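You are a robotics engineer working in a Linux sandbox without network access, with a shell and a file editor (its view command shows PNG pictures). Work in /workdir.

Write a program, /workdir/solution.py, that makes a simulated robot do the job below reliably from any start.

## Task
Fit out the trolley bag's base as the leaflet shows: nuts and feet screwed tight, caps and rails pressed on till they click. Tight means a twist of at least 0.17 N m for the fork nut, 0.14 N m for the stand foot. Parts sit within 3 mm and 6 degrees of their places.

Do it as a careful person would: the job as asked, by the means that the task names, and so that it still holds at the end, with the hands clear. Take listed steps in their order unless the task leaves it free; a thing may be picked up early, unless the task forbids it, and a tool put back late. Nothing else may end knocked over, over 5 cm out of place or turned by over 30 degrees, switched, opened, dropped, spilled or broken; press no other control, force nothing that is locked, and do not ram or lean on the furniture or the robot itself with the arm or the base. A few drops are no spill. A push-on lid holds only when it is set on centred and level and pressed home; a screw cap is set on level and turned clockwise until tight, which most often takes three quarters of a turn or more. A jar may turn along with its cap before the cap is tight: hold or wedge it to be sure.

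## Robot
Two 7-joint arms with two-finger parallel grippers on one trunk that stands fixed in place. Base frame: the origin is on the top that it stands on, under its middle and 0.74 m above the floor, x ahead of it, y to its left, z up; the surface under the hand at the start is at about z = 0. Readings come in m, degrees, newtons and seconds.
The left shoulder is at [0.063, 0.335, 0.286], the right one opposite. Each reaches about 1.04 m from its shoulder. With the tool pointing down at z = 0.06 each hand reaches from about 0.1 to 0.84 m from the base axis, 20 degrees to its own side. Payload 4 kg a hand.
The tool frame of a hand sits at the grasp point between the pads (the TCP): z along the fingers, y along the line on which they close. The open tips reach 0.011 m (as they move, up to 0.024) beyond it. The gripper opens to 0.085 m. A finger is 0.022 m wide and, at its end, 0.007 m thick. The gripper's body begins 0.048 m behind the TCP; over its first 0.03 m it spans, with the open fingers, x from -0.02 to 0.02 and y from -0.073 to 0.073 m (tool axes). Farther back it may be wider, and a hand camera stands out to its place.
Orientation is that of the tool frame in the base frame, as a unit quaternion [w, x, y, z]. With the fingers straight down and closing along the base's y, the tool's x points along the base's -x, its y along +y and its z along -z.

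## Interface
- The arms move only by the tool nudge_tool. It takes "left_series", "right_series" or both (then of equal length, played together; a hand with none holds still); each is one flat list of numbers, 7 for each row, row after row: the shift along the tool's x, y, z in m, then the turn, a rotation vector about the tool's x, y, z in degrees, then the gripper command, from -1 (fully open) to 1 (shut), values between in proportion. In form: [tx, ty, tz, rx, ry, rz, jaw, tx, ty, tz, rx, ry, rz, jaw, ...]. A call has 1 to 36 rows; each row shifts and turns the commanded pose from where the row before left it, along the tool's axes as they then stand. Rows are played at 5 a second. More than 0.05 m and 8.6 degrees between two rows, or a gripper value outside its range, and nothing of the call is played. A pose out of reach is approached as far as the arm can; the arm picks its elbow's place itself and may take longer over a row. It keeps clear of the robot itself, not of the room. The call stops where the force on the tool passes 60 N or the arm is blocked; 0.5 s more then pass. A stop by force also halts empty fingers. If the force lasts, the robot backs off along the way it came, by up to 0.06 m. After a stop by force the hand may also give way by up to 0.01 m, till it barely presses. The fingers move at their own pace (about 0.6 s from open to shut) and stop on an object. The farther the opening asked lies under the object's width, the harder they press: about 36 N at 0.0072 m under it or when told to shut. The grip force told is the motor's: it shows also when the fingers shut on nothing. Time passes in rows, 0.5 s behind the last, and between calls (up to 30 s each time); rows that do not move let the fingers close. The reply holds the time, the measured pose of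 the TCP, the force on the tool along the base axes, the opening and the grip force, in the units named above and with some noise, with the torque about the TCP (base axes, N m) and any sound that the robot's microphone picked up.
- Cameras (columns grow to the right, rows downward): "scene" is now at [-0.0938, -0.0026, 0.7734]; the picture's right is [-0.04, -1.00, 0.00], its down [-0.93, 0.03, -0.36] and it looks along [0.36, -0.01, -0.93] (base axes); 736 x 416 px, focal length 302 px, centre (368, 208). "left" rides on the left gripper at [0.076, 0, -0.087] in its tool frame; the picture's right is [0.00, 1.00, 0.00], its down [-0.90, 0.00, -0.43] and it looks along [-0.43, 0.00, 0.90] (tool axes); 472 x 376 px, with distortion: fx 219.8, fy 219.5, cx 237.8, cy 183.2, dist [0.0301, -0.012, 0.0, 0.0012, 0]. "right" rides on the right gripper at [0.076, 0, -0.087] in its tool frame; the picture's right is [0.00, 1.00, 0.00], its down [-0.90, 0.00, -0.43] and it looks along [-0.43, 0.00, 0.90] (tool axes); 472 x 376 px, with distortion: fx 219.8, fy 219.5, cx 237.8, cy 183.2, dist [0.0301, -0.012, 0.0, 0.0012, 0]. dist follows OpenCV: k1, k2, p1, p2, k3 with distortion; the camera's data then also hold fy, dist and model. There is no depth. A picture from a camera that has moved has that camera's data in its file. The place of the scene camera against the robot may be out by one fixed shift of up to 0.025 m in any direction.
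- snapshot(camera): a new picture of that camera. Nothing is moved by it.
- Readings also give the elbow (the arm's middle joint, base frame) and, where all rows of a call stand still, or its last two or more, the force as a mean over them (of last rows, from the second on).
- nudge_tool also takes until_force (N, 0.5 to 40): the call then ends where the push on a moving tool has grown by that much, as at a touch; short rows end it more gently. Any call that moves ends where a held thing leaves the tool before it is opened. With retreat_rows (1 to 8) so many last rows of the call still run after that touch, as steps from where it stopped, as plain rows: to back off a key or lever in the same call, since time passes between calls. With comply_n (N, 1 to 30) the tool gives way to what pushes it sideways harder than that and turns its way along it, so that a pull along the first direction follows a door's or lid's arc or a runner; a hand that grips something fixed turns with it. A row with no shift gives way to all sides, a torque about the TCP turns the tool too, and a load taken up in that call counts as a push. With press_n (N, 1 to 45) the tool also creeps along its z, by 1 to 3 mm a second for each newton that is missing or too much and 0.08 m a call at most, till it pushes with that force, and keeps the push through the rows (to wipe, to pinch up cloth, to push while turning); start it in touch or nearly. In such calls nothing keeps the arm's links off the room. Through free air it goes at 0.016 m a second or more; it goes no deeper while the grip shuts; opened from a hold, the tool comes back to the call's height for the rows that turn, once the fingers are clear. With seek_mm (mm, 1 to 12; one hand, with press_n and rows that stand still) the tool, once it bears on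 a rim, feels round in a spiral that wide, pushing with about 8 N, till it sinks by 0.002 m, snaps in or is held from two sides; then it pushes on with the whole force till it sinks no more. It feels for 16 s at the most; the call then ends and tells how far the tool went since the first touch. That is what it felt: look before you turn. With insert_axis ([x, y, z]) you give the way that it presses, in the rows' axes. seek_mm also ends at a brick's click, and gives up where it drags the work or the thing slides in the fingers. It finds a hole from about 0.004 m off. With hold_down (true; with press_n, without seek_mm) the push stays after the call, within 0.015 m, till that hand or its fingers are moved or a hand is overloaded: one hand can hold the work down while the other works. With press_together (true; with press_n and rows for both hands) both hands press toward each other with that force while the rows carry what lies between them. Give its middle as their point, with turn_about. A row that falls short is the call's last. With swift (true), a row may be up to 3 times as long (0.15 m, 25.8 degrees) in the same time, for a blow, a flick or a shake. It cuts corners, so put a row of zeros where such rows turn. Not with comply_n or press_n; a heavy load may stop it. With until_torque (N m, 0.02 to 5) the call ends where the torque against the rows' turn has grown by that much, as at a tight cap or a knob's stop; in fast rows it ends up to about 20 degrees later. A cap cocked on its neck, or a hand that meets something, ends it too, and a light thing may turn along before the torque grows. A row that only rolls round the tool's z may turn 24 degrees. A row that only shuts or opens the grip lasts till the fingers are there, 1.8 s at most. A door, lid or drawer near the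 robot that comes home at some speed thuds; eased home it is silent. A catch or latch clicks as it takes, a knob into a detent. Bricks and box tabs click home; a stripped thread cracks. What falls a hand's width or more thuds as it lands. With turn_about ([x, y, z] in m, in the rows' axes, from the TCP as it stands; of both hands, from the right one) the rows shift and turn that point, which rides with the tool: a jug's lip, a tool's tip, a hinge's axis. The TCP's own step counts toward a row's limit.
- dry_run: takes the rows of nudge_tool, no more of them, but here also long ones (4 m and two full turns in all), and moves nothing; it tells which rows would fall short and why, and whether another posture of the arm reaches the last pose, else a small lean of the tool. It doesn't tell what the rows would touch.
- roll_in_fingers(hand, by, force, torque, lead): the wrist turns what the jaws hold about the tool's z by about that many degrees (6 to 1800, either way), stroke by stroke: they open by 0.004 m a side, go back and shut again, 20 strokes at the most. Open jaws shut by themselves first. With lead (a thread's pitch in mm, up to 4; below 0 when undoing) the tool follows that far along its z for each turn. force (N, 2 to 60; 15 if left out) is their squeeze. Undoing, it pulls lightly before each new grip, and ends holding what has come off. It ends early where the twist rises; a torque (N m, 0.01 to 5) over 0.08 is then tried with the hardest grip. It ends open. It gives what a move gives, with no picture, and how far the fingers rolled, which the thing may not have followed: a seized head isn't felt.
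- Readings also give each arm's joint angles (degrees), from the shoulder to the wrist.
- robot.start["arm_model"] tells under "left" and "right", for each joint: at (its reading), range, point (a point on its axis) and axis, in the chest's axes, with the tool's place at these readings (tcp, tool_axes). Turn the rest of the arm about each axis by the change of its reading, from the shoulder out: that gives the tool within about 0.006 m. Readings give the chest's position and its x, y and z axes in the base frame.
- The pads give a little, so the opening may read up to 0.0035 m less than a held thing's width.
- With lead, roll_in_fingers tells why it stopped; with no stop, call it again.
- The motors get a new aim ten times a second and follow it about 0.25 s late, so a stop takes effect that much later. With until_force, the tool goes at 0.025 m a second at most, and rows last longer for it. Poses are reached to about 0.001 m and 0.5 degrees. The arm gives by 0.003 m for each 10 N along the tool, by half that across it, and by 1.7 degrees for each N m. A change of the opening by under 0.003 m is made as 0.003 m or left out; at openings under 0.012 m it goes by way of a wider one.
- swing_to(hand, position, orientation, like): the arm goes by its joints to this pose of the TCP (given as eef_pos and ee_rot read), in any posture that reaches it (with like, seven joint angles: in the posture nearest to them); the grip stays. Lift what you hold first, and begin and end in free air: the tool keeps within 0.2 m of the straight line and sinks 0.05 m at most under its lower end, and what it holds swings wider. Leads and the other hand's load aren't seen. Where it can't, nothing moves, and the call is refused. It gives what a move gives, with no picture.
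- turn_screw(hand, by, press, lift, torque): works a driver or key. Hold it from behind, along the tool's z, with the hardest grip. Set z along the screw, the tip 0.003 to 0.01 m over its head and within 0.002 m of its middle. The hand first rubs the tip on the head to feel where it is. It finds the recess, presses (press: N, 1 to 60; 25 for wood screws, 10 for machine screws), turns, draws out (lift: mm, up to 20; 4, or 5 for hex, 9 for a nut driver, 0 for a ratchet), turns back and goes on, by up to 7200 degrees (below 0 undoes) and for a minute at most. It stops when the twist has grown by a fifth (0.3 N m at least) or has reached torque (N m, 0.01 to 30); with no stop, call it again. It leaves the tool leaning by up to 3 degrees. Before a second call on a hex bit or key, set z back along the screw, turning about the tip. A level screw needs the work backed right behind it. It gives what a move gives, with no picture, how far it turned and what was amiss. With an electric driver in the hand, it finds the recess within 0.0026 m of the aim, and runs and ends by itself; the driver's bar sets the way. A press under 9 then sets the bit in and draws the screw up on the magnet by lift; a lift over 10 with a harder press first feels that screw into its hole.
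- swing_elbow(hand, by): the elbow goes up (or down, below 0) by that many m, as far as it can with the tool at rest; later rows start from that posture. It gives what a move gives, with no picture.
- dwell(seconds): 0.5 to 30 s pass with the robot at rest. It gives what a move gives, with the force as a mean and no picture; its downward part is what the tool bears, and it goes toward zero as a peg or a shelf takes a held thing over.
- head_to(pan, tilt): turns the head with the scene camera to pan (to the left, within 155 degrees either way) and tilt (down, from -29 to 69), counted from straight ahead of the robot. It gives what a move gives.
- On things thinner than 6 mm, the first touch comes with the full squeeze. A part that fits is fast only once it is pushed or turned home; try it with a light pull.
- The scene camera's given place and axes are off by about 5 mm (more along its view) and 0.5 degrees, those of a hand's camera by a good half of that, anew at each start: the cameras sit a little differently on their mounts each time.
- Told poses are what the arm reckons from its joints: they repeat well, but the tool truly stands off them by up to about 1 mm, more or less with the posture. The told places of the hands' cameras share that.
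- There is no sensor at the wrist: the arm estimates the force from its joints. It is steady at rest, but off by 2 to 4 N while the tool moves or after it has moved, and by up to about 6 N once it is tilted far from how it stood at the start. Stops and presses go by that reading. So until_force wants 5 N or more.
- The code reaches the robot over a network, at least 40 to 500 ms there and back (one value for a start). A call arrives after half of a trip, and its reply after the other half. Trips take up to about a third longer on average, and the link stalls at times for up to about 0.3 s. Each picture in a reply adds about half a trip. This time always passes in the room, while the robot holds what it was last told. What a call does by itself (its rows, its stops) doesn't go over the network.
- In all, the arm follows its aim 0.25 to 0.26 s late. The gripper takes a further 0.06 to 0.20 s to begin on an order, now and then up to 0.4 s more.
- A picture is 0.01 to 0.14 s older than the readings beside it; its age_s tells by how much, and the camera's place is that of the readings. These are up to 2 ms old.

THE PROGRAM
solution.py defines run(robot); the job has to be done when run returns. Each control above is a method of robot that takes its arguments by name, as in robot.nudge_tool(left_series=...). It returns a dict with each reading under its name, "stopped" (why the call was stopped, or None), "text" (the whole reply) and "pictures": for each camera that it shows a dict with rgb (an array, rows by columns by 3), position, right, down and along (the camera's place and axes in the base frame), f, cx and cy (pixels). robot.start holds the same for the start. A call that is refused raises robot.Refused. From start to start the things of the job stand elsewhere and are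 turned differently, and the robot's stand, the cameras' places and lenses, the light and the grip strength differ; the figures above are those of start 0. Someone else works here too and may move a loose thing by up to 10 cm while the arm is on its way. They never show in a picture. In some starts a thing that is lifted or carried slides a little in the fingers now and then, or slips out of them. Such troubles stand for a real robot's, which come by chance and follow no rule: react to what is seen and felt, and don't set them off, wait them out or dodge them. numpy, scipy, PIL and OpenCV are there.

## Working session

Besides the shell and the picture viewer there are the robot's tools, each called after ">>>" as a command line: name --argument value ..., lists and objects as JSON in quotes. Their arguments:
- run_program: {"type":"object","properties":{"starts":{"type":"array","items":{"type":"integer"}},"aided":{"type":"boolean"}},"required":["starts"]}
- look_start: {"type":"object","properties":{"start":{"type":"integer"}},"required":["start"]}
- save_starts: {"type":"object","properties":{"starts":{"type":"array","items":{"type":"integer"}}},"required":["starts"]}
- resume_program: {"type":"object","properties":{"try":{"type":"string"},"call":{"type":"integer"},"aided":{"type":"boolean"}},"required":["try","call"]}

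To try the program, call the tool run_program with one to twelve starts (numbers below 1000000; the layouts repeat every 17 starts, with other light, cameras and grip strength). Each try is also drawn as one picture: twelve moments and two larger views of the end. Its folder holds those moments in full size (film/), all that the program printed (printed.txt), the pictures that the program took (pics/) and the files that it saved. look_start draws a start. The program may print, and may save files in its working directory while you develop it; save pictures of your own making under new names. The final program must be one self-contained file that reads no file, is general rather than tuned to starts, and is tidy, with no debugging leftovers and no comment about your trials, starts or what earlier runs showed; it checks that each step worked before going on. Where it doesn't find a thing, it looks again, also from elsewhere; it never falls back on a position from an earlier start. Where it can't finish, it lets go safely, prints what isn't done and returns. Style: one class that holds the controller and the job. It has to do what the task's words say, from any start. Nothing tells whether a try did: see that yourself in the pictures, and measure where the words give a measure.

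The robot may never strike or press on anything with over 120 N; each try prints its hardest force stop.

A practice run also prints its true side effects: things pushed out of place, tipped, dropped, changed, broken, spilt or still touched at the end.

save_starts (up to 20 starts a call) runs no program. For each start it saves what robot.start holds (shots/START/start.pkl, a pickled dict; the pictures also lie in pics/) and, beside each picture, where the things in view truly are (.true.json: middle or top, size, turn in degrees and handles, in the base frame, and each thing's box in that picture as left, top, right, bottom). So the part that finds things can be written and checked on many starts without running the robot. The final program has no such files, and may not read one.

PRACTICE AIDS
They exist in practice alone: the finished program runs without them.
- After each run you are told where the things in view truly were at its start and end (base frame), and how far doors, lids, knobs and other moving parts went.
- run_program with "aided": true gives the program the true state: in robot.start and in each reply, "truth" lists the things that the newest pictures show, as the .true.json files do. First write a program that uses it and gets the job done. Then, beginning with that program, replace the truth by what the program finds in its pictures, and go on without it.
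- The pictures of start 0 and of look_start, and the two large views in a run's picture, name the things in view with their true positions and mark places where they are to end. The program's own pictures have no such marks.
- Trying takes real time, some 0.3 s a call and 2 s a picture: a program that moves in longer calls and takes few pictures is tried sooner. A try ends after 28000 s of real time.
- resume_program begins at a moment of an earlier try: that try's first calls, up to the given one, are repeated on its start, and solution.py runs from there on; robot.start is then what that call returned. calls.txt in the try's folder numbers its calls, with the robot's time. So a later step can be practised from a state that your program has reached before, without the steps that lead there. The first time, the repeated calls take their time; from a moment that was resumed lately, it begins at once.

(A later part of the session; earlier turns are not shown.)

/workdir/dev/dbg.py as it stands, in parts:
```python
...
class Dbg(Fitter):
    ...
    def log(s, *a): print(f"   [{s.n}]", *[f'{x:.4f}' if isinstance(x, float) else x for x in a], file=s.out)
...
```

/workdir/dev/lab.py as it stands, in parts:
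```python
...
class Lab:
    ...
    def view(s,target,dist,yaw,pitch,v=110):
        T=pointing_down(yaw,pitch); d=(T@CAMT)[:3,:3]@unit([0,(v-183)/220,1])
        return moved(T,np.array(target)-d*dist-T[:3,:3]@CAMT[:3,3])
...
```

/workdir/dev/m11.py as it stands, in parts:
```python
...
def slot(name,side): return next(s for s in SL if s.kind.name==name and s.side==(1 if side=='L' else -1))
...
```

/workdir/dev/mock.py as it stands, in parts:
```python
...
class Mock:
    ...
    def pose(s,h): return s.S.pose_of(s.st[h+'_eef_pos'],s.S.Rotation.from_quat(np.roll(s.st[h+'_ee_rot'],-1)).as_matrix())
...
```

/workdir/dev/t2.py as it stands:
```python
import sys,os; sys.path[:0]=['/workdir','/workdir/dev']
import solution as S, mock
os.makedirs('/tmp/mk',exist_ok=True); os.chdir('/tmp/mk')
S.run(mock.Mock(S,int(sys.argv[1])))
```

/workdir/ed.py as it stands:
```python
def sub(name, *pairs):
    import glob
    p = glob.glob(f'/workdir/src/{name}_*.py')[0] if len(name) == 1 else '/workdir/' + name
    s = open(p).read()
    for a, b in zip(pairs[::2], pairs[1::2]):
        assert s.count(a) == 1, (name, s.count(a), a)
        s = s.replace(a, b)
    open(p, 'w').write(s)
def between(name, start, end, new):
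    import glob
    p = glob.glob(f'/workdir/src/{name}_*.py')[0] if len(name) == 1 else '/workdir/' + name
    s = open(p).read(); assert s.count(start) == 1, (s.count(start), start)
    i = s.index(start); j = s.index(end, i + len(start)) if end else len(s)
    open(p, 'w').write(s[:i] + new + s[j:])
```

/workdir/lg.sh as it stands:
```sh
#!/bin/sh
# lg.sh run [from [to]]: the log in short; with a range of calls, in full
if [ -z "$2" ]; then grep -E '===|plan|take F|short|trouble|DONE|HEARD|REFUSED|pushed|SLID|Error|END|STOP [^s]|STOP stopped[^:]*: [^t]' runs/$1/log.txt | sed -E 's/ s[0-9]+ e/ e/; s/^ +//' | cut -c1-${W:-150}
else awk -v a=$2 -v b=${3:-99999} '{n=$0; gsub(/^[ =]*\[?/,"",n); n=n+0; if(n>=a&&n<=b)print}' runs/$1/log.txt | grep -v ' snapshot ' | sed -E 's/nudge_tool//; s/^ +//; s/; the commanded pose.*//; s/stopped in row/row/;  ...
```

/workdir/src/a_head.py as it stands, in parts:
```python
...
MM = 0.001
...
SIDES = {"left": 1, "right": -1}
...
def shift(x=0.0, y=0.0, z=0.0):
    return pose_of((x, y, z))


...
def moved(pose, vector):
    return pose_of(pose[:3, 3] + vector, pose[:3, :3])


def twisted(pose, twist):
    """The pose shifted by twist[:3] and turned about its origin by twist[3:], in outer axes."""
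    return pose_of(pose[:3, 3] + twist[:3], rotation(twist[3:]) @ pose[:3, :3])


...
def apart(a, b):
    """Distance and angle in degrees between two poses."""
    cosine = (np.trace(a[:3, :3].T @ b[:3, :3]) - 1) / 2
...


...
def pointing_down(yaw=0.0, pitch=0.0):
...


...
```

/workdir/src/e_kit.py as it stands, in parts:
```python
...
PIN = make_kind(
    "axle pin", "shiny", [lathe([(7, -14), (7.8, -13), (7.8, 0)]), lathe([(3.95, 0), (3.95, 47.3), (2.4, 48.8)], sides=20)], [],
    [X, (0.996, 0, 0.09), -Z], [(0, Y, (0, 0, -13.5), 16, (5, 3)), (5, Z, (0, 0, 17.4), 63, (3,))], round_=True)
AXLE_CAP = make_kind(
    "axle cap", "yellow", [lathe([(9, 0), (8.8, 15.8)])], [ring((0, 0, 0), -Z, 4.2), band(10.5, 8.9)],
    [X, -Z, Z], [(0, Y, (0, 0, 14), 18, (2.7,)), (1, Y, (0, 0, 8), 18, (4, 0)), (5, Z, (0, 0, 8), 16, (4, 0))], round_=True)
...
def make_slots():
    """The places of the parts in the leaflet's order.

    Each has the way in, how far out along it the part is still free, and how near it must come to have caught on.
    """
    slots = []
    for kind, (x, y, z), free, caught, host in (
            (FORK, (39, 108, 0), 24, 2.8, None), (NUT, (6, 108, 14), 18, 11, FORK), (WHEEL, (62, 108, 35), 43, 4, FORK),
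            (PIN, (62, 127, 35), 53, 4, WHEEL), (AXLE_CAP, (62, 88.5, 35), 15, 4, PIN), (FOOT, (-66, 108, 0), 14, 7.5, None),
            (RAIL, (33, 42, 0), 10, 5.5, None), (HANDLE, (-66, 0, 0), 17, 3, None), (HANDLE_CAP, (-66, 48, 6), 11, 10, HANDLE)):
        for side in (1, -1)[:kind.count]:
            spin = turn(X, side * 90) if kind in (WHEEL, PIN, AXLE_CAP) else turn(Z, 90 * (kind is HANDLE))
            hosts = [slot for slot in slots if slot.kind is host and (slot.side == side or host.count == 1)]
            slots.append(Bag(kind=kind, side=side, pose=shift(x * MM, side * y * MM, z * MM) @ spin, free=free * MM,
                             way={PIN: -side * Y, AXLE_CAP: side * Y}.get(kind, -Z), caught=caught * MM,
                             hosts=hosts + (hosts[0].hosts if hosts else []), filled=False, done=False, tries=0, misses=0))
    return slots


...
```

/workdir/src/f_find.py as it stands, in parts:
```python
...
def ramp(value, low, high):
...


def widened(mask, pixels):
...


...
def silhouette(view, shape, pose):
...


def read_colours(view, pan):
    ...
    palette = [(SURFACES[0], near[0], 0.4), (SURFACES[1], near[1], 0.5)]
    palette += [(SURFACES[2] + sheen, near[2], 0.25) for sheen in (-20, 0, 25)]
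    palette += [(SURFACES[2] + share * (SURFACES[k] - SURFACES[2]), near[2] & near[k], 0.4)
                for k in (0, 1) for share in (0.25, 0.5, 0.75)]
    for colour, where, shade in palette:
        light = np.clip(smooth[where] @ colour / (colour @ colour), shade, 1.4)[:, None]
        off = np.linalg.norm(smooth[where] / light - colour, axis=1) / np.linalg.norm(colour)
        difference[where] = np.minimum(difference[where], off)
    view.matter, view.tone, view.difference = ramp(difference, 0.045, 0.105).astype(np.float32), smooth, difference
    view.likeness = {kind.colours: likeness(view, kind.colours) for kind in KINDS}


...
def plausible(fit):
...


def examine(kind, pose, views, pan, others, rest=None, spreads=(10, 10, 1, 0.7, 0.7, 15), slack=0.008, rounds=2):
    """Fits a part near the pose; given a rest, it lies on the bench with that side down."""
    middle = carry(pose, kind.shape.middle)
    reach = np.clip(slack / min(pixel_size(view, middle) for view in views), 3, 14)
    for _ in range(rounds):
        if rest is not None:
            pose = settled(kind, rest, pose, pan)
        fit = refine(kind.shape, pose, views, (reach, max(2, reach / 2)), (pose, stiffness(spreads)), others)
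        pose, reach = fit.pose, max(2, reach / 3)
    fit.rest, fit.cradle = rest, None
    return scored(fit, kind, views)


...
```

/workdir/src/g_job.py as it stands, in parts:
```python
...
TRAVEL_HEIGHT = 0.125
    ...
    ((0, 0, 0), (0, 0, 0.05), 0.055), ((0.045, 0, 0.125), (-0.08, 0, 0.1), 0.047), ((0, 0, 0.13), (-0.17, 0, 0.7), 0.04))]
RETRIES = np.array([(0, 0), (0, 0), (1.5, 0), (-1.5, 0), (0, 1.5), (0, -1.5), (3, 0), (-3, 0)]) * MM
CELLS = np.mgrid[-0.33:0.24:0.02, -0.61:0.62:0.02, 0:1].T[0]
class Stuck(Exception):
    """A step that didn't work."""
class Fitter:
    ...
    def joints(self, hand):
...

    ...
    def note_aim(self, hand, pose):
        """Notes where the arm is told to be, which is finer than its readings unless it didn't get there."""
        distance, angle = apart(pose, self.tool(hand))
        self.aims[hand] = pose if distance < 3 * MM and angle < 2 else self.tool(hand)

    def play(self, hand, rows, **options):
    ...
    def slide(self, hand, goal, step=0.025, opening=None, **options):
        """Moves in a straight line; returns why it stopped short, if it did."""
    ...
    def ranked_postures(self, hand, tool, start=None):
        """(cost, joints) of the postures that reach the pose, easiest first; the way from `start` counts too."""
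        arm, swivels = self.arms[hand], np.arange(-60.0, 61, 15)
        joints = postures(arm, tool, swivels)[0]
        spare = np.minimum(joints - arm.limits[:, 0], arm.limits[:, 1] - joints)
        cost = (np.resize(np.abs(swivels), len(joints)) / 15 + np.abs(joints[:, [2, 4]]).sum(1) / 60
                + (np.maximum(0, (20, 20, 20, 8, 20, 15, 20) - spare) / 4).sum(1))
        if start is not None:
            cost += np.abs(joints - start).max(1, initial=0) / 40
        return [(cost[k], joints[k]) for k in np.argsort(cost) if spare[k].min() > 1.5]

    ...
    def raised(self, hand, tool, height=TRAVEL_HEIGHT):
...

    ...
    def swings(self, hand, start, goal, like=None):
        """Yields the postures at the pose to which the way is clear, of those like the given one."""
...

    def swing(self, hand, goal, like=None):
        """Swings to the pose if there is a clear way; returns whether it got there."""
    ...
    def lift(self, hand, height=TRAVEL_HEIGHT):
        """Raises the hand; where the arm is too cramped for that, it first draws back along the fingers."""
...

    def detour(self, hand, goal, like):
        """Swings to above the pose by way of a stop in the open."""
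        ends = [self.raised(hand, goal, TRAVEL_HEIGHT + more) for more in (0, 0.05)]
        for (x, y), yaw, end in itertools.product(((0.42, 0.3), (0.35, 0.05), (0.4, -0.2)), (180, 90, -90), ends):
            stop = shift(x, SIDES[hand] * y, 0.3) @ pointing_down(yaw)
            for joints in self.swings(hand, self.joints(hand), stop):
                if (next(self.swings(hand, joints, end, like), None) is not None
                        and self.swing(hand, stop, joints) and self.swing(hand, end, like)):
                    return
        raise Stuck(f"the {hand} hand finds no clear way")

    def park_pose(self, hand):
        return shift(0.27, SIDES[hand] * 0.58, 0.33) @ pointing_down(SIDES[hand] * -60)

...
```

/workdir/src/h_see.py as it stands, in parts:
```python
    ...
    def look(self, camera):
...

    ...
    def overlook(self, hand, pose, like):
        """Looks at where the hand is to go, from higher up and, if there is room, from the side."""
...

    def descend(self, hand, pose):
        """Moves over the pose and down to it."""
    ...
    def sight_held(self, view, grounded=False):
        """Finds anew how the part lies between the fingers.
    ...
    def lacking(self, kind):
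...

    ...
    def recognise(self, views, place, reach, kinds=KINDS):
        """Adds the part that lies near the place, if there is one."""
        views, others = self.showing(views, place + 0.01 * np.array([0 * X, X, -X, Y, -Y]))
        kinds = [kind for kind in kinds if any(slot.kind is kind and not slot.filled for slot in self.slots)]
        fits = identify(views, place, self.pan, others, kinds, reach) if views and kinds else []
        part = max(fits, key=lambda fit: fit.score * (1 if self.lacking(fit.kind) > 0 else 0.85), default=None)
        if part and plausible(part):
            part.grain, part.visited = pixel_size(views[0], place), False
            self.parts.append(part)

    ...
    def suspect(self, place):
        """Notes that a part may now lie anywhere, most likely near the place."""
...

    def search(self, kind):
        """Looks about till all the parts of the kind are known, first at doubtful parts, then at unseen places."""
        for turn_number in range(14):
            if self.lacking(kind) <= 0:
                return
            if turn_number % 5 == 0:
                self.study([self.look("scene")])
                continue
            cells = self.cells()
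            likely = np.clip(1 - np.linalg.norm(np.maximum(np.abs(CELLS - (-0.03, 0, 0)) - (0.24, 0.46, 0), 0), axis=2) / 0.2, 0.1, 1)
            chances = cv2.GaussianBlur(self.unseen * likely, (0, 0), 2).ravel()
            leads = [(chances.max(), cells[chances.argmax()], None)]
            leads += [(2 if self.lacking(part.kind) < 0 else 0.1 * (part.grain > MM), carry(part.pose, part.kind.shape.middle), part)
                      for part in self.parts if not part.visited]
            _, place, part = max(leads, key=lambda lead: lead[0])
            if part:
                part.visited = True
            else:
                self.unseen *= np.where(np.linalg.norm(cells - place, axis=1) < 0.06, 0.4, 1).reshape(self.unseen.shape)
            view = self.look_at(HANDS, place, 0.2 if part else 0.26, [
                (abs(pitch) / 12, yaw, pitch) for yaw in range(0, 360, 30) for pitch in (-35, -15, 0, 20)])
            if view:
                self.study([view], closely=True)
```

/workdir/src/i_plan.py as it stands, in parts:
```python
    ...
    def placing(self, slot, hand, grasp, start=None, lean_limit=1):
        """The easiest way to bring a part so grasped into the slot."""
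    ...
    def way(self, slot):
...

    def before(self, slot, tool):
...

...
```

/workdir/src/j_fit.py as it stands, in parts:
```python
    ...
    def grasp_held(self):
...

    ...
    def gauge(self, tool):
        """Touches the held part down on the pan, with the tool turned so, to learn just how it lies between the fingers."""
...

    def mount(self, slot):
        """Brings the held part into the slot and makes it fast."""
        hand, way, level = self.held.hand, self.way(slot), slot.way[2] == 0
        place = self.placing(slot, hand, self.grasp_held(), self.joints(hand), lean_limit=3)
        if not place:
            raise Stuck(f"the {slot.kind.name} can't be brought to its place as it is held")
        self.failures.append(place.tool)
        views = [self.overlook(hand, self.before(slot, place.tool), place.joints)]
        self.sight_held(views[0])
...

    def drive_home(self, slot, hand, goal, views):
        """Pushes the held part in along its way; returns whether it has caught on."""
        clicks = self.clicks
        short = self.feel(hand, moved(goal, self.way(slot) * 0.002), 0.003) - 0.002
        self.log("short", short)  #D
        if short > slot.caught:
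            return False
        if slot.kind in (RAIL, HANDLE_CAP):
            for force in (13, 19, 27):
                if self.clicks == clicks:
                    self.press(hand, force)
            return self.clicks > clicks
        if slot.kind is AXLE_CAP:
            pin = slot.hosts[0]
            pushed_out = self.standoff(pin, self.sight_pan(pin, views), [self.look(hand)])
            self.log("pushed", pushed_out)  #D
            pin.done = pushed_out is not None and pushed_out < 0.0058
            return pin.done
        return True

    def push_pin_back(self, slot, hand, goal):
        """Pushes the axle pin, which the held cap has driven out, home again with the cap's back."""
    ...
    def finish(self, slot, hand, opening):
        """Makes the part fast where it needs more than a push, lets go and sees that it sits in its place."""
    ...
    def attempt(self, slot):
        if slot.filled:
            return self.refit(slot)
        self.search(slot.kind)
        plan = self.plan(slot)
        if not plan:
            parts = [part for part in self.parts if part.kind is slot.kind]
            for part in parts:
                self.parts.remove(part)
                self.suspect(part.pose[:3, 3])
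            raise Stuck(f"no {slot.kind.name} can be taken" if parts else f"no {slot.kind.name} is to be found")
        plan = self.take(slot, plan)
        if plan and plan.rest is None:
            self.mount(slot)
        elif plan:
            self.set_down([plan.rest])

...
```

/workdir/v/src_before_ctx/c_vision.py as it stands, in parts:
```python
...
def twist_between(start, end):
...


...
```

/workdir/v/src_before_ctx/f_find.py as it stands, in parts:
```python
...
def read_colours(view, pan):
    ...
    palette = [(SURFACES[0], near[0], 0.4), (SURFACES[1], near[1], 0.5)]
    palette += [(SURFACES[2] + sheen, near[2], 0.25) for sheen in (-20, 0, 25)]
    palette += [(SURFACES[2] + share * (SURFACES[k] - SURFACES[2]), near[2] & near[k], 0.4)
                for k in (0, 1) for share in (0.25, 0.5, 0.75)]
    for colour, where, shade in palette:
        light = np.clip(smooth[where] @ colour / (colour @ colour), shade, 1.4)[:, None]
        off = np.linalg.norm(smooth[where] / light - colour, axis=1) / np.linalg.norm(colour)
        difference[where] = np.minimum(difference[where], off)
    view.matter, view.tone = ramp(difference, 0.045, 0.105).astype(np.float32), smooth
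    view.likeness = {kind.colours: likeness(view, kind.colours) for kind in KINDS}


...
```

```bash
cd /workdir && f() { W=190 ./lg.sh $1 $2 $3 | grep -v 'pan \|standoff\|held share' ; echo; }; f 019_start0 45 58 | tail -16; f 019_start9 45 57 | tail -12; f 019_start10 562 606 | grep -v '\]   [+-]\|^5[78][0-9] \|^59[0-3] '
```

```text
47 t136   r[350.2  26.8 145.6] l0 y-90 w50.4 F[ 0 -2  0]
48 t141 swing_to  r[ 222.8 -506.3  147. ] l7 y-150 w50.4 F[0 1 2] dq98 off1
50 t143   r[ 179.2 -531.3  147. ] l7 y-150 w50.4 F[0 0 2]
51 t144   r[ 180.  -530.9   83. ] l8 y-150 w50.4 F[0 0 2]
[52]   - fork nut[ 175 -522    8]z1.00 s672 e0.66 g1.8
[52]   + fork nut[ 175 -523   10]z1.00 s1759 e0.75 g0.8 true-est [-0.5  0.5 -1.6] yaw-86.0 tilt0
[52] again right fork nut[ 175 -523   10]z1.00 s1759 e0.75 g0.8 cost4.1 lean8 w25 open41 rest [-0. -0. -1.]
53 t149   r[ 181.3 -531.    83.9] l9 y-148 w41.3 F[2 1 1]
54 t152  {'until_force': 6} r[ 176.2 -524.4   29.8] l9 y-148 w41.3 F[ 0 -2  1]
55 t153   r[ 176.5 -524.9   29.7] l9 y-148 w23.1 F[ 0 -2  1]
56 t154   r[ 176.5 -523.4  153.5] l8 y-147 w23.1 F[1 0 1] H[-0.7 -0.6  1.7]t0
[56] take True
57 t156 swing_to  r[ 231.6 -488.3  152.6] l8 y-133 w0.0 F[ 0 -1  0] dq13 off47 H[ 16.6   9.6 123.6]t0 HEARD: THUD STOP stopped: the held thing left the tool
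[57] trouble the fork nut slipped out of the fingers
=== [57] t156 cpu37 fork nut L try 2

[52]   + fork nut[237 209  17]z1.00 s2091 e0.83 g0.8 true-est [-0.8 -0.9  0.1] yaw138.0 tilt0
[52]   + handle cap[133 189   7]z1.00 s2083 e0.73 g0.8 true-est [-0.4 -1.2 -0.1] yaw-9.0 tilt0
[52]   + stand foot[182 215  41]z1.00 s6303 e0.71 g0.6 true-est [-0.6 -0.4 -1. ] yaw-113.0 tilt0
[52] again right fork nut[237 209  17]z1.00 s2091 e0.83 g0.8 cost2.2 lean1 w25 open41 rest None
53 t157   r[236.3 207.9  91.9] l1 y121 w41.0 F[ 0 -1 -1]
54 t159  {'until_force': 6} r[236.5 208.3  37.2] l1 y121 w41.0 F[0 0 1]
55 t160   r[236.5 208.2  37.1] l1 y121 w23.0 F[0 0 1]
56 t162   r[236.6 208.5 140.6] l1 y121 w0.0 F[0 0 0] H[ 8.  23.  99.5]t90 STOP row 5: the held thing left the tool
[56] trouble the fork nut slipped out of the fingers
=== [56] t162 cpu43 fork nut R try 2
[57]   - axle pin[245 385  16]z-0.00 s332 e0.37 g1.5

562 t1174   l[352.3 -28.7 155.9] l4 y179 w17.5 F[ 1 -2  0] H[-0.3  0.7 -0. ]t90
563 t1175   l[ 352.6 -142.5  156.1] l4 y179 w17.5 F[ 0 -1  1] H[-0.1  0.   0.2]t90
564 t1177   l[ 352.8 -142.    94.2] l4 y179 w17.5 F[ 2 -1  1] H[-0.6  0.2  0.3]t90
565 t1179  {'until_force': 6} l[ 352.8 -128.4   95.4] l4 y179 w17.5 F[ 0 -3  0] H[-0.1  0.3  0.6]t90 STOP row 6: touch
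566 t1180   l[ 353.4 -141.4   94.2] l4 y179 w17.5 F[ 0 -1  0] H[-0.1  0.9  0.3]t90
567 t1182   l[ 352.2 -141.1  157. ] l4 y179 w17.5 F[ 1 -1  1] H[0.2 0.7 0.2]t90
568 t1184   l[323.5 -13.  155.8] l5 y179 w0.0 F[0 0 0] H[28.9 62.5 89.5]t161 HEARD: THUD STOP row 6: the held thing left the tool
[568] trouble the axle cap slipped out of the fingers
=== [568] t1184 cpu96 axle cap R try 2
[569] plan left axle cap[267 329  26]z-0.00 s867 e0.64 g1.5 cost5.7 lean15 w18 open34 rest None
[575] again left axle cap[267 332  26]z-0.00 s1393 e0.76 g0.8 cost5.1 lean15 w18 open34 rest None
[579] take True
[581]   held [-0.  -0.1  0.2] [-0.    0.14  0.02] true-est [0.3 1.  0.1] yaw-177.0 tilt90
[585]   held [ 0.3 -0.1  0. ] [0.   0.1  0.01] true-est [-0.7  0.8  0. ] yaw-179.0 tilt90
[592] EXP 0 0 -0.1898 0.3147 -0.2054 0.0828 3.0505 3.4490 -0.8107
594 t1236   l[351.6 -37.3 146.3] l0 y180 w0.0 F[ 2 -2  0] H[ 1.3  5.1 78.3]t87 STOP row 3: the held thing left the tool
[594] trouble the axle cap slipped out of the fingers
=== [594] t1236 cpu105 axle cap R try 3
596 t1238   l[351.6 -37.3 145.9] l0 y180 w84.7 F[ 2 -2  0]
597 t1240 swing_to  l[380.3  15.1 218.3] l0 y180 w84.7 F[ 1  0 -1] dq10 off3
[598] plan left axle cap[345 -48  46]z-0.00 s439 e0.78 g1.2 cost5.2 lean15 w18 open26 rest None
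599 t1244   l[380.1  15.2 218.4] l0 y-180 w49.9 F[ 1  0 -1]
600 t1246 swing_to  l[394.2   0.3 153.5] l15 y-141 w49.9 F[ 0 -2  1] dq19 off0
602 t1249   l[356.9 -29.9 153.8] l15 y-141 w49.9 F[ 0 -1  0]
603 t1251   l[356.4 -30.  119.6] l15 y-141 w49.9 F[1 0 2]
[604] again left axle cap[346 -47  46]z0.00 s1095 e0.80 g0.8 cost6.8 lean15 w18 open26 rest None
605 t1255   l[357.4 -30.3 119.8] l15 y-141 w25.9 F[ 0 -1  2]
606 t1258  {'until_force': 6} l[346.8 -38.9  68.5] l15 y-141 w25.9 F[ 0 -1  4]
```

```bash
cd /workdir && python3 - <<'E'
import re,glob,collections
D=collections.defaultdict(list)
for f in sorted(glob.glob('runs/01[3-9]_start*/log.txt')):
    for blk in open(f).read().split('=== ')[1:]:
        kind=re.match(r'.*cpu\d+ (.*) [LR] try',blk)
        if not kind: continue
        L=[l for l in blk.split('\n') if re.match(r'\d+ t',l)]
        k=next((i for i,l in enumerate(L) if 'until_force' in l),None)
        if k is None or k+2>=len(L): continue
        w=re.search(r' w(\S+)',L[k+1])
        if w: D[kind[1]].append((float(w[1]),'slipped out' in blk,f[5:8]+'.'+f[14:-8]))
for k,v in D.items():
    print(k,len(v),dict(sorted(collections.Counter(round(x[0]*2)/2 for x in v).items())),'slips',[(x[0],x[2]) for x in v if x[1]])
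E
```

```text
wheel fork 45 {34.0: 2, 38.0: 33, 54.0: 8, 54.5: 2} slips []
fork nut 71 {20.0: 1, 23.0: 18, 23.5: 9, 24.0: 2, 24.5: 8, 25.0: 18, 26.0: 2, 41.0: 6, 41.5: 7} slips [(24.5, '016.9'), (23.1, '019.0'), (23.0, '019.9')]
wheel 46 {20.5: 4, 21.0: 36, 21.5: 5, 37.0: 1} slips []
axle pin 63 {15.5: 54, 16.0: 9} slips []
axle cap 52 {16.0: 2, 17.5: 29, 18.0: 18, 34.0: 1, 72.0: 2} slips [(17.6, '016.9'), (17.5, '019.10'), (18.0, '019.10'), (17.5, '019.10'), (17.5, '019.10')]
stand foot 26 {30.5: 2, 31.5: 21, 32.0: 2, 47.0: 1} slips []
skid rail 32 {16.5: 1, 17.0: 1, 18.0: 30} slips [(18.0, '016.10')]
grab handle 14 {20.0: 12, 68.0: 2} slips []
handle cap 42 {16.5: 14, 17.0: 27, 33.0: 1} slips [(16.8, '016.10'), (16.9, '016.9')]
```

```bash
cd /workdir && python3 - <<'E'
from ed import *
sub('f','view.matter, view.tone, view.difference = ramp(difference, 0.045, 0.105).astype(np.float32), smooth, difference','view.matter, view.tone = ramp(difference, 0.045, 0.105).astype(np.float32), smooth')
sub('f','''def examine(kind, pose, views, pan''','''def stands_out(fit, view):
    """Whether the fitted part's colours differ from those around it, as a patch of glare's don't."""
    inside = silhouette(view, fit.kind.shape, fit.pose)
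    core, around = (mask & (view.trust > 0) for mask in (~widened(~inside, 1), widened(inside, 5) & ~widened(inside, 2)))
    if min(core.sum(), around.sum()) < 5:
        return True
    return np.abs(np.log((view.tone[core] + 10) / np.median(view.tone[around] + 10, axis=0))).max(1).mean() > 0.16


def examine(kind, pose, views, pan''')
sub('h','if part and plausible(part):\n','if part and plausible(part) and any(stands_out(part, view) for view in views):\n')
sub('h','''    def search(self, kind):
        """Looks about till all the parts of the kind are known, first at doubtful parts, then at unseen places."""
        for turn_number in range(14):
            if self.lacking(kind) <= 0:
                return
''','''    def forget(self, kind):
        """Forgets the parts of the kind, and all doubtful ones, so that they are sought anew."""
        for part in [part for part in self.parts if part.kind is kind or part.share < 0.6]:
            self.parts.remove(part)
            self.suspect(part.pose[:3, 3])

    def search(self, kind, least):
        """Looks about, at least so often, till all the parts of the kind are known: at doubtful parts and unseen places."""
        for turn_number in range(14):
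            if self.lacking(kind) <= 0 and turn_number >= least:
                return
''')
sub('j','''        self.search(slot.kind)
        plan = self.plan(slot)
        if not plan:
            parts = [part for part in self.parts if part.kind is slot.kind]
            for part in parts:
                self.parts.remove(part)
                self.suspect(part.pose[:3, 3])
            raise Stuck(f"no {slot.kind.name} can be taken" if parts else f"no {slot.kind.name} is to be found")
''','''        self.search(slot.kind, 5 * (slot.tries % 4 == 0))
        plan = self.plan(slot)
        if not plan:
            known = any(part.kind is slot.kind for part in self.parts)
            self.forget(slot.kind)
            raise Stuck(f"no {slot.kind.name} can be taken" if known else f"no {slot.kind.name} is to be found")
''')
between('j','    def mount(self, slot):','    def drive_home(','''    def line_up(self, slot, views):
        """Brings the held part before the slot and looks at both; returns the tool's pose for the part's place."""
        hand, level = self.held.hand, slot.way[2] == 0
        if level:
            self.lift(hand)
            self.gauge(self.aim(slot, views))
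        if level or len(views) == 1:
            self.descend(hand, moved(self.before(slot, self.aim(slot, views)), -self.way(slot) * 0.003))
        views[1:] = [self.look(hand)]
        if not level:
            self.sight_held(views[1])
        return self.aim(slot, views)

    def mount(self, slot):
        """Brings the held part into the slot, trying round about where it doesn't go in at once, and makes it fast."""
        hand = self.held.hand
        place = self.placing(slot, hand, self.grasp_held(), self.joints(hand), lean_limit=3)
        if not place:
            raise Stuck(f"the {slot.kind.name} can't be brought to its place as it is held")
        self.failures.append(place.tool)
        views = [self.overlook(hand, self.before(slot, place.tool), place.joints)]
        self.sight_held(views[0])
        spiral = SPIRAL * STRIDES.get(slot.kind, (0.8, 0.8))
        for offsets in spiral[:, None] if slot.kind is AXLE_CAP else (spiral[:4], spiral):
            aim = self.line_up(slot, views)
            self.log("aim", aim[:3, 3] * 1000)  #D
            for offset in offsets:
                goal = moved(aim, offset @ [np.cross(aim[:3, 1], self.way(slot)), aim[:3, 1]])
                self.slide(hand, self.before(slot, goal), 0.01)
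                if self.drive_home(slot, hand, goal, views):
                    self.failures.pop()
                    return self.finish(slot, hand, place.opening)
                self.slide(hand, self.before(slot, goal), 0.01)
            if slot.kind is AXLE_CAP:
                self.push_pin_back(slot, hand, aim)
        raise Stuck(f"the {slot.kind.name} doesn't go into its place")

''')
sub('e',', tries=0, misses=0))',', tries=0))')
sub('g','RETRIES = np.array([(0, 0), (0, 0), (1.5, 0), (-1.5, 0), (0, 1.5), (0, -1.5), (3, 0), (-3, 0)]) * MM','''SPIRAL = np.array([(math.sin(2.4 * k), math.cos(2.4 * k)) for k in range(12)]) * np.arange(12)[:, None] ** 0.5 * MM
STRIDES = {PIN: (1.1, 0.6), AXLE_CAP: (0.3, 0.3)}''')
sub('g','''        """Notes where the arm is told to be, which is finer than its readings unless it didn't get there."""
        distance, angle = apart(pose, self.tool(hand))
        self.aims[hand] = pose if distance < 3 * MM and angle < 2 else self.tool(hand)
''','''        """Notes where the arm is told to be. It lands a little off each time, so one reading only nudges that."""
        tool = self.tool(hand)
        distance, angle = apart(pose, tool)
        self.aims[hand] = twisted(pose, 0.15 * twist_between(pose, tool)) if distance < 3 * MM and angle < 2 else tool
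''')
sub('g','''        cost = (np.resize(np.abs(swivels), len(joints)) / 15 + np.abs(joints[:, [2, 4]]).sum(1) / 60
''','''        rolls = np.abs(joints[:, [2, 4]])
        cost = (np.resize(np.abs(swivels), len(joints)) / 15 + (rolls / 60 + np.maximum(0, rolls - 110) / 4).sum(1)
''')
between('g','    def detour(','    def park_pose(','''    def detour(self, hand, goal, like):
        """Swings to above the pose by way of a stop in the open."""
        ends = [self.raised(hand, goal, TRAVEL_HEIGHT + more) for more in (0, 0.05)]
        stops = [shift(x, SIDES[hand] * y, 0.3) @ pointing_down(yaw)
                 for x, y in ((0.42, 0.3), (0.35, 0.05), (0.4, -0.2)) for yaw in (180, 90, -90)]
        for stop in stops:
            onward = [(joints, end) for joints in itertools.islice(self.swings(hand, self.joints(hand), stop), 2)
                      for end in ends if next(self.swings(hand, joints, end, like), None) is not None]
            if onward and self.swing(hand, stop, onward[0][0]) and self.swing(hand, onward[0][1], like):
                return
        raise Stuck(f"the {hand} hand finds no clear way")

''')
E
cat dev/full.py; cat mk.sh; sed -i 's/LIMIT *= *2300/LIMIT=4000/; s/TRIES *= *4/TRIES=10/' dev/full.py; ./mk.sh full && export OMP_NUM_THREADS=1 && timeout 500 python3 dev/t2.py 3 2>&1 | tail -5
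```

```text
class Run(Dbg):
    def next_slot(s):
        if os.path.exists('/workdir/stop') or s.state['time_s'] > LIMIT: return None
        for x in s.slots:
            if x.tries >= TRIES: x.tries = 99
        return super().next_slot()
LIMIT, TRIES = 2300, 4
def run(robot):
    f = Run(robot); import builtins; P = builtins.print; globals()['print'] = lambda *a, **k: P(*a, **{'file': f.out, **k})
    guarded(f, f.run); P(''.join('+' if x.done else '-' for x in f.slots), round(f.state['time_s']))
#!/bin/sh
# mk.sh [eN]: the program alone, or with the debugging layer and an experiment behind it
if [ -z "$1" ]; then cat src/[a-z]_*.py | grep -v '#D$' > solution.py; else cat src/[a-y]_*.py dev/armconst.py dev/dbg.py dev/$1.py > solution.py; fi
----------------- 825
```

```bash
cd /workdir && sed -i 's/LIMIT, TRIES = 2300, 4/LIMIT, TRIES = 3300, 10/' dev/full.py && ./mk.sh full
```

```text
(no output)
```

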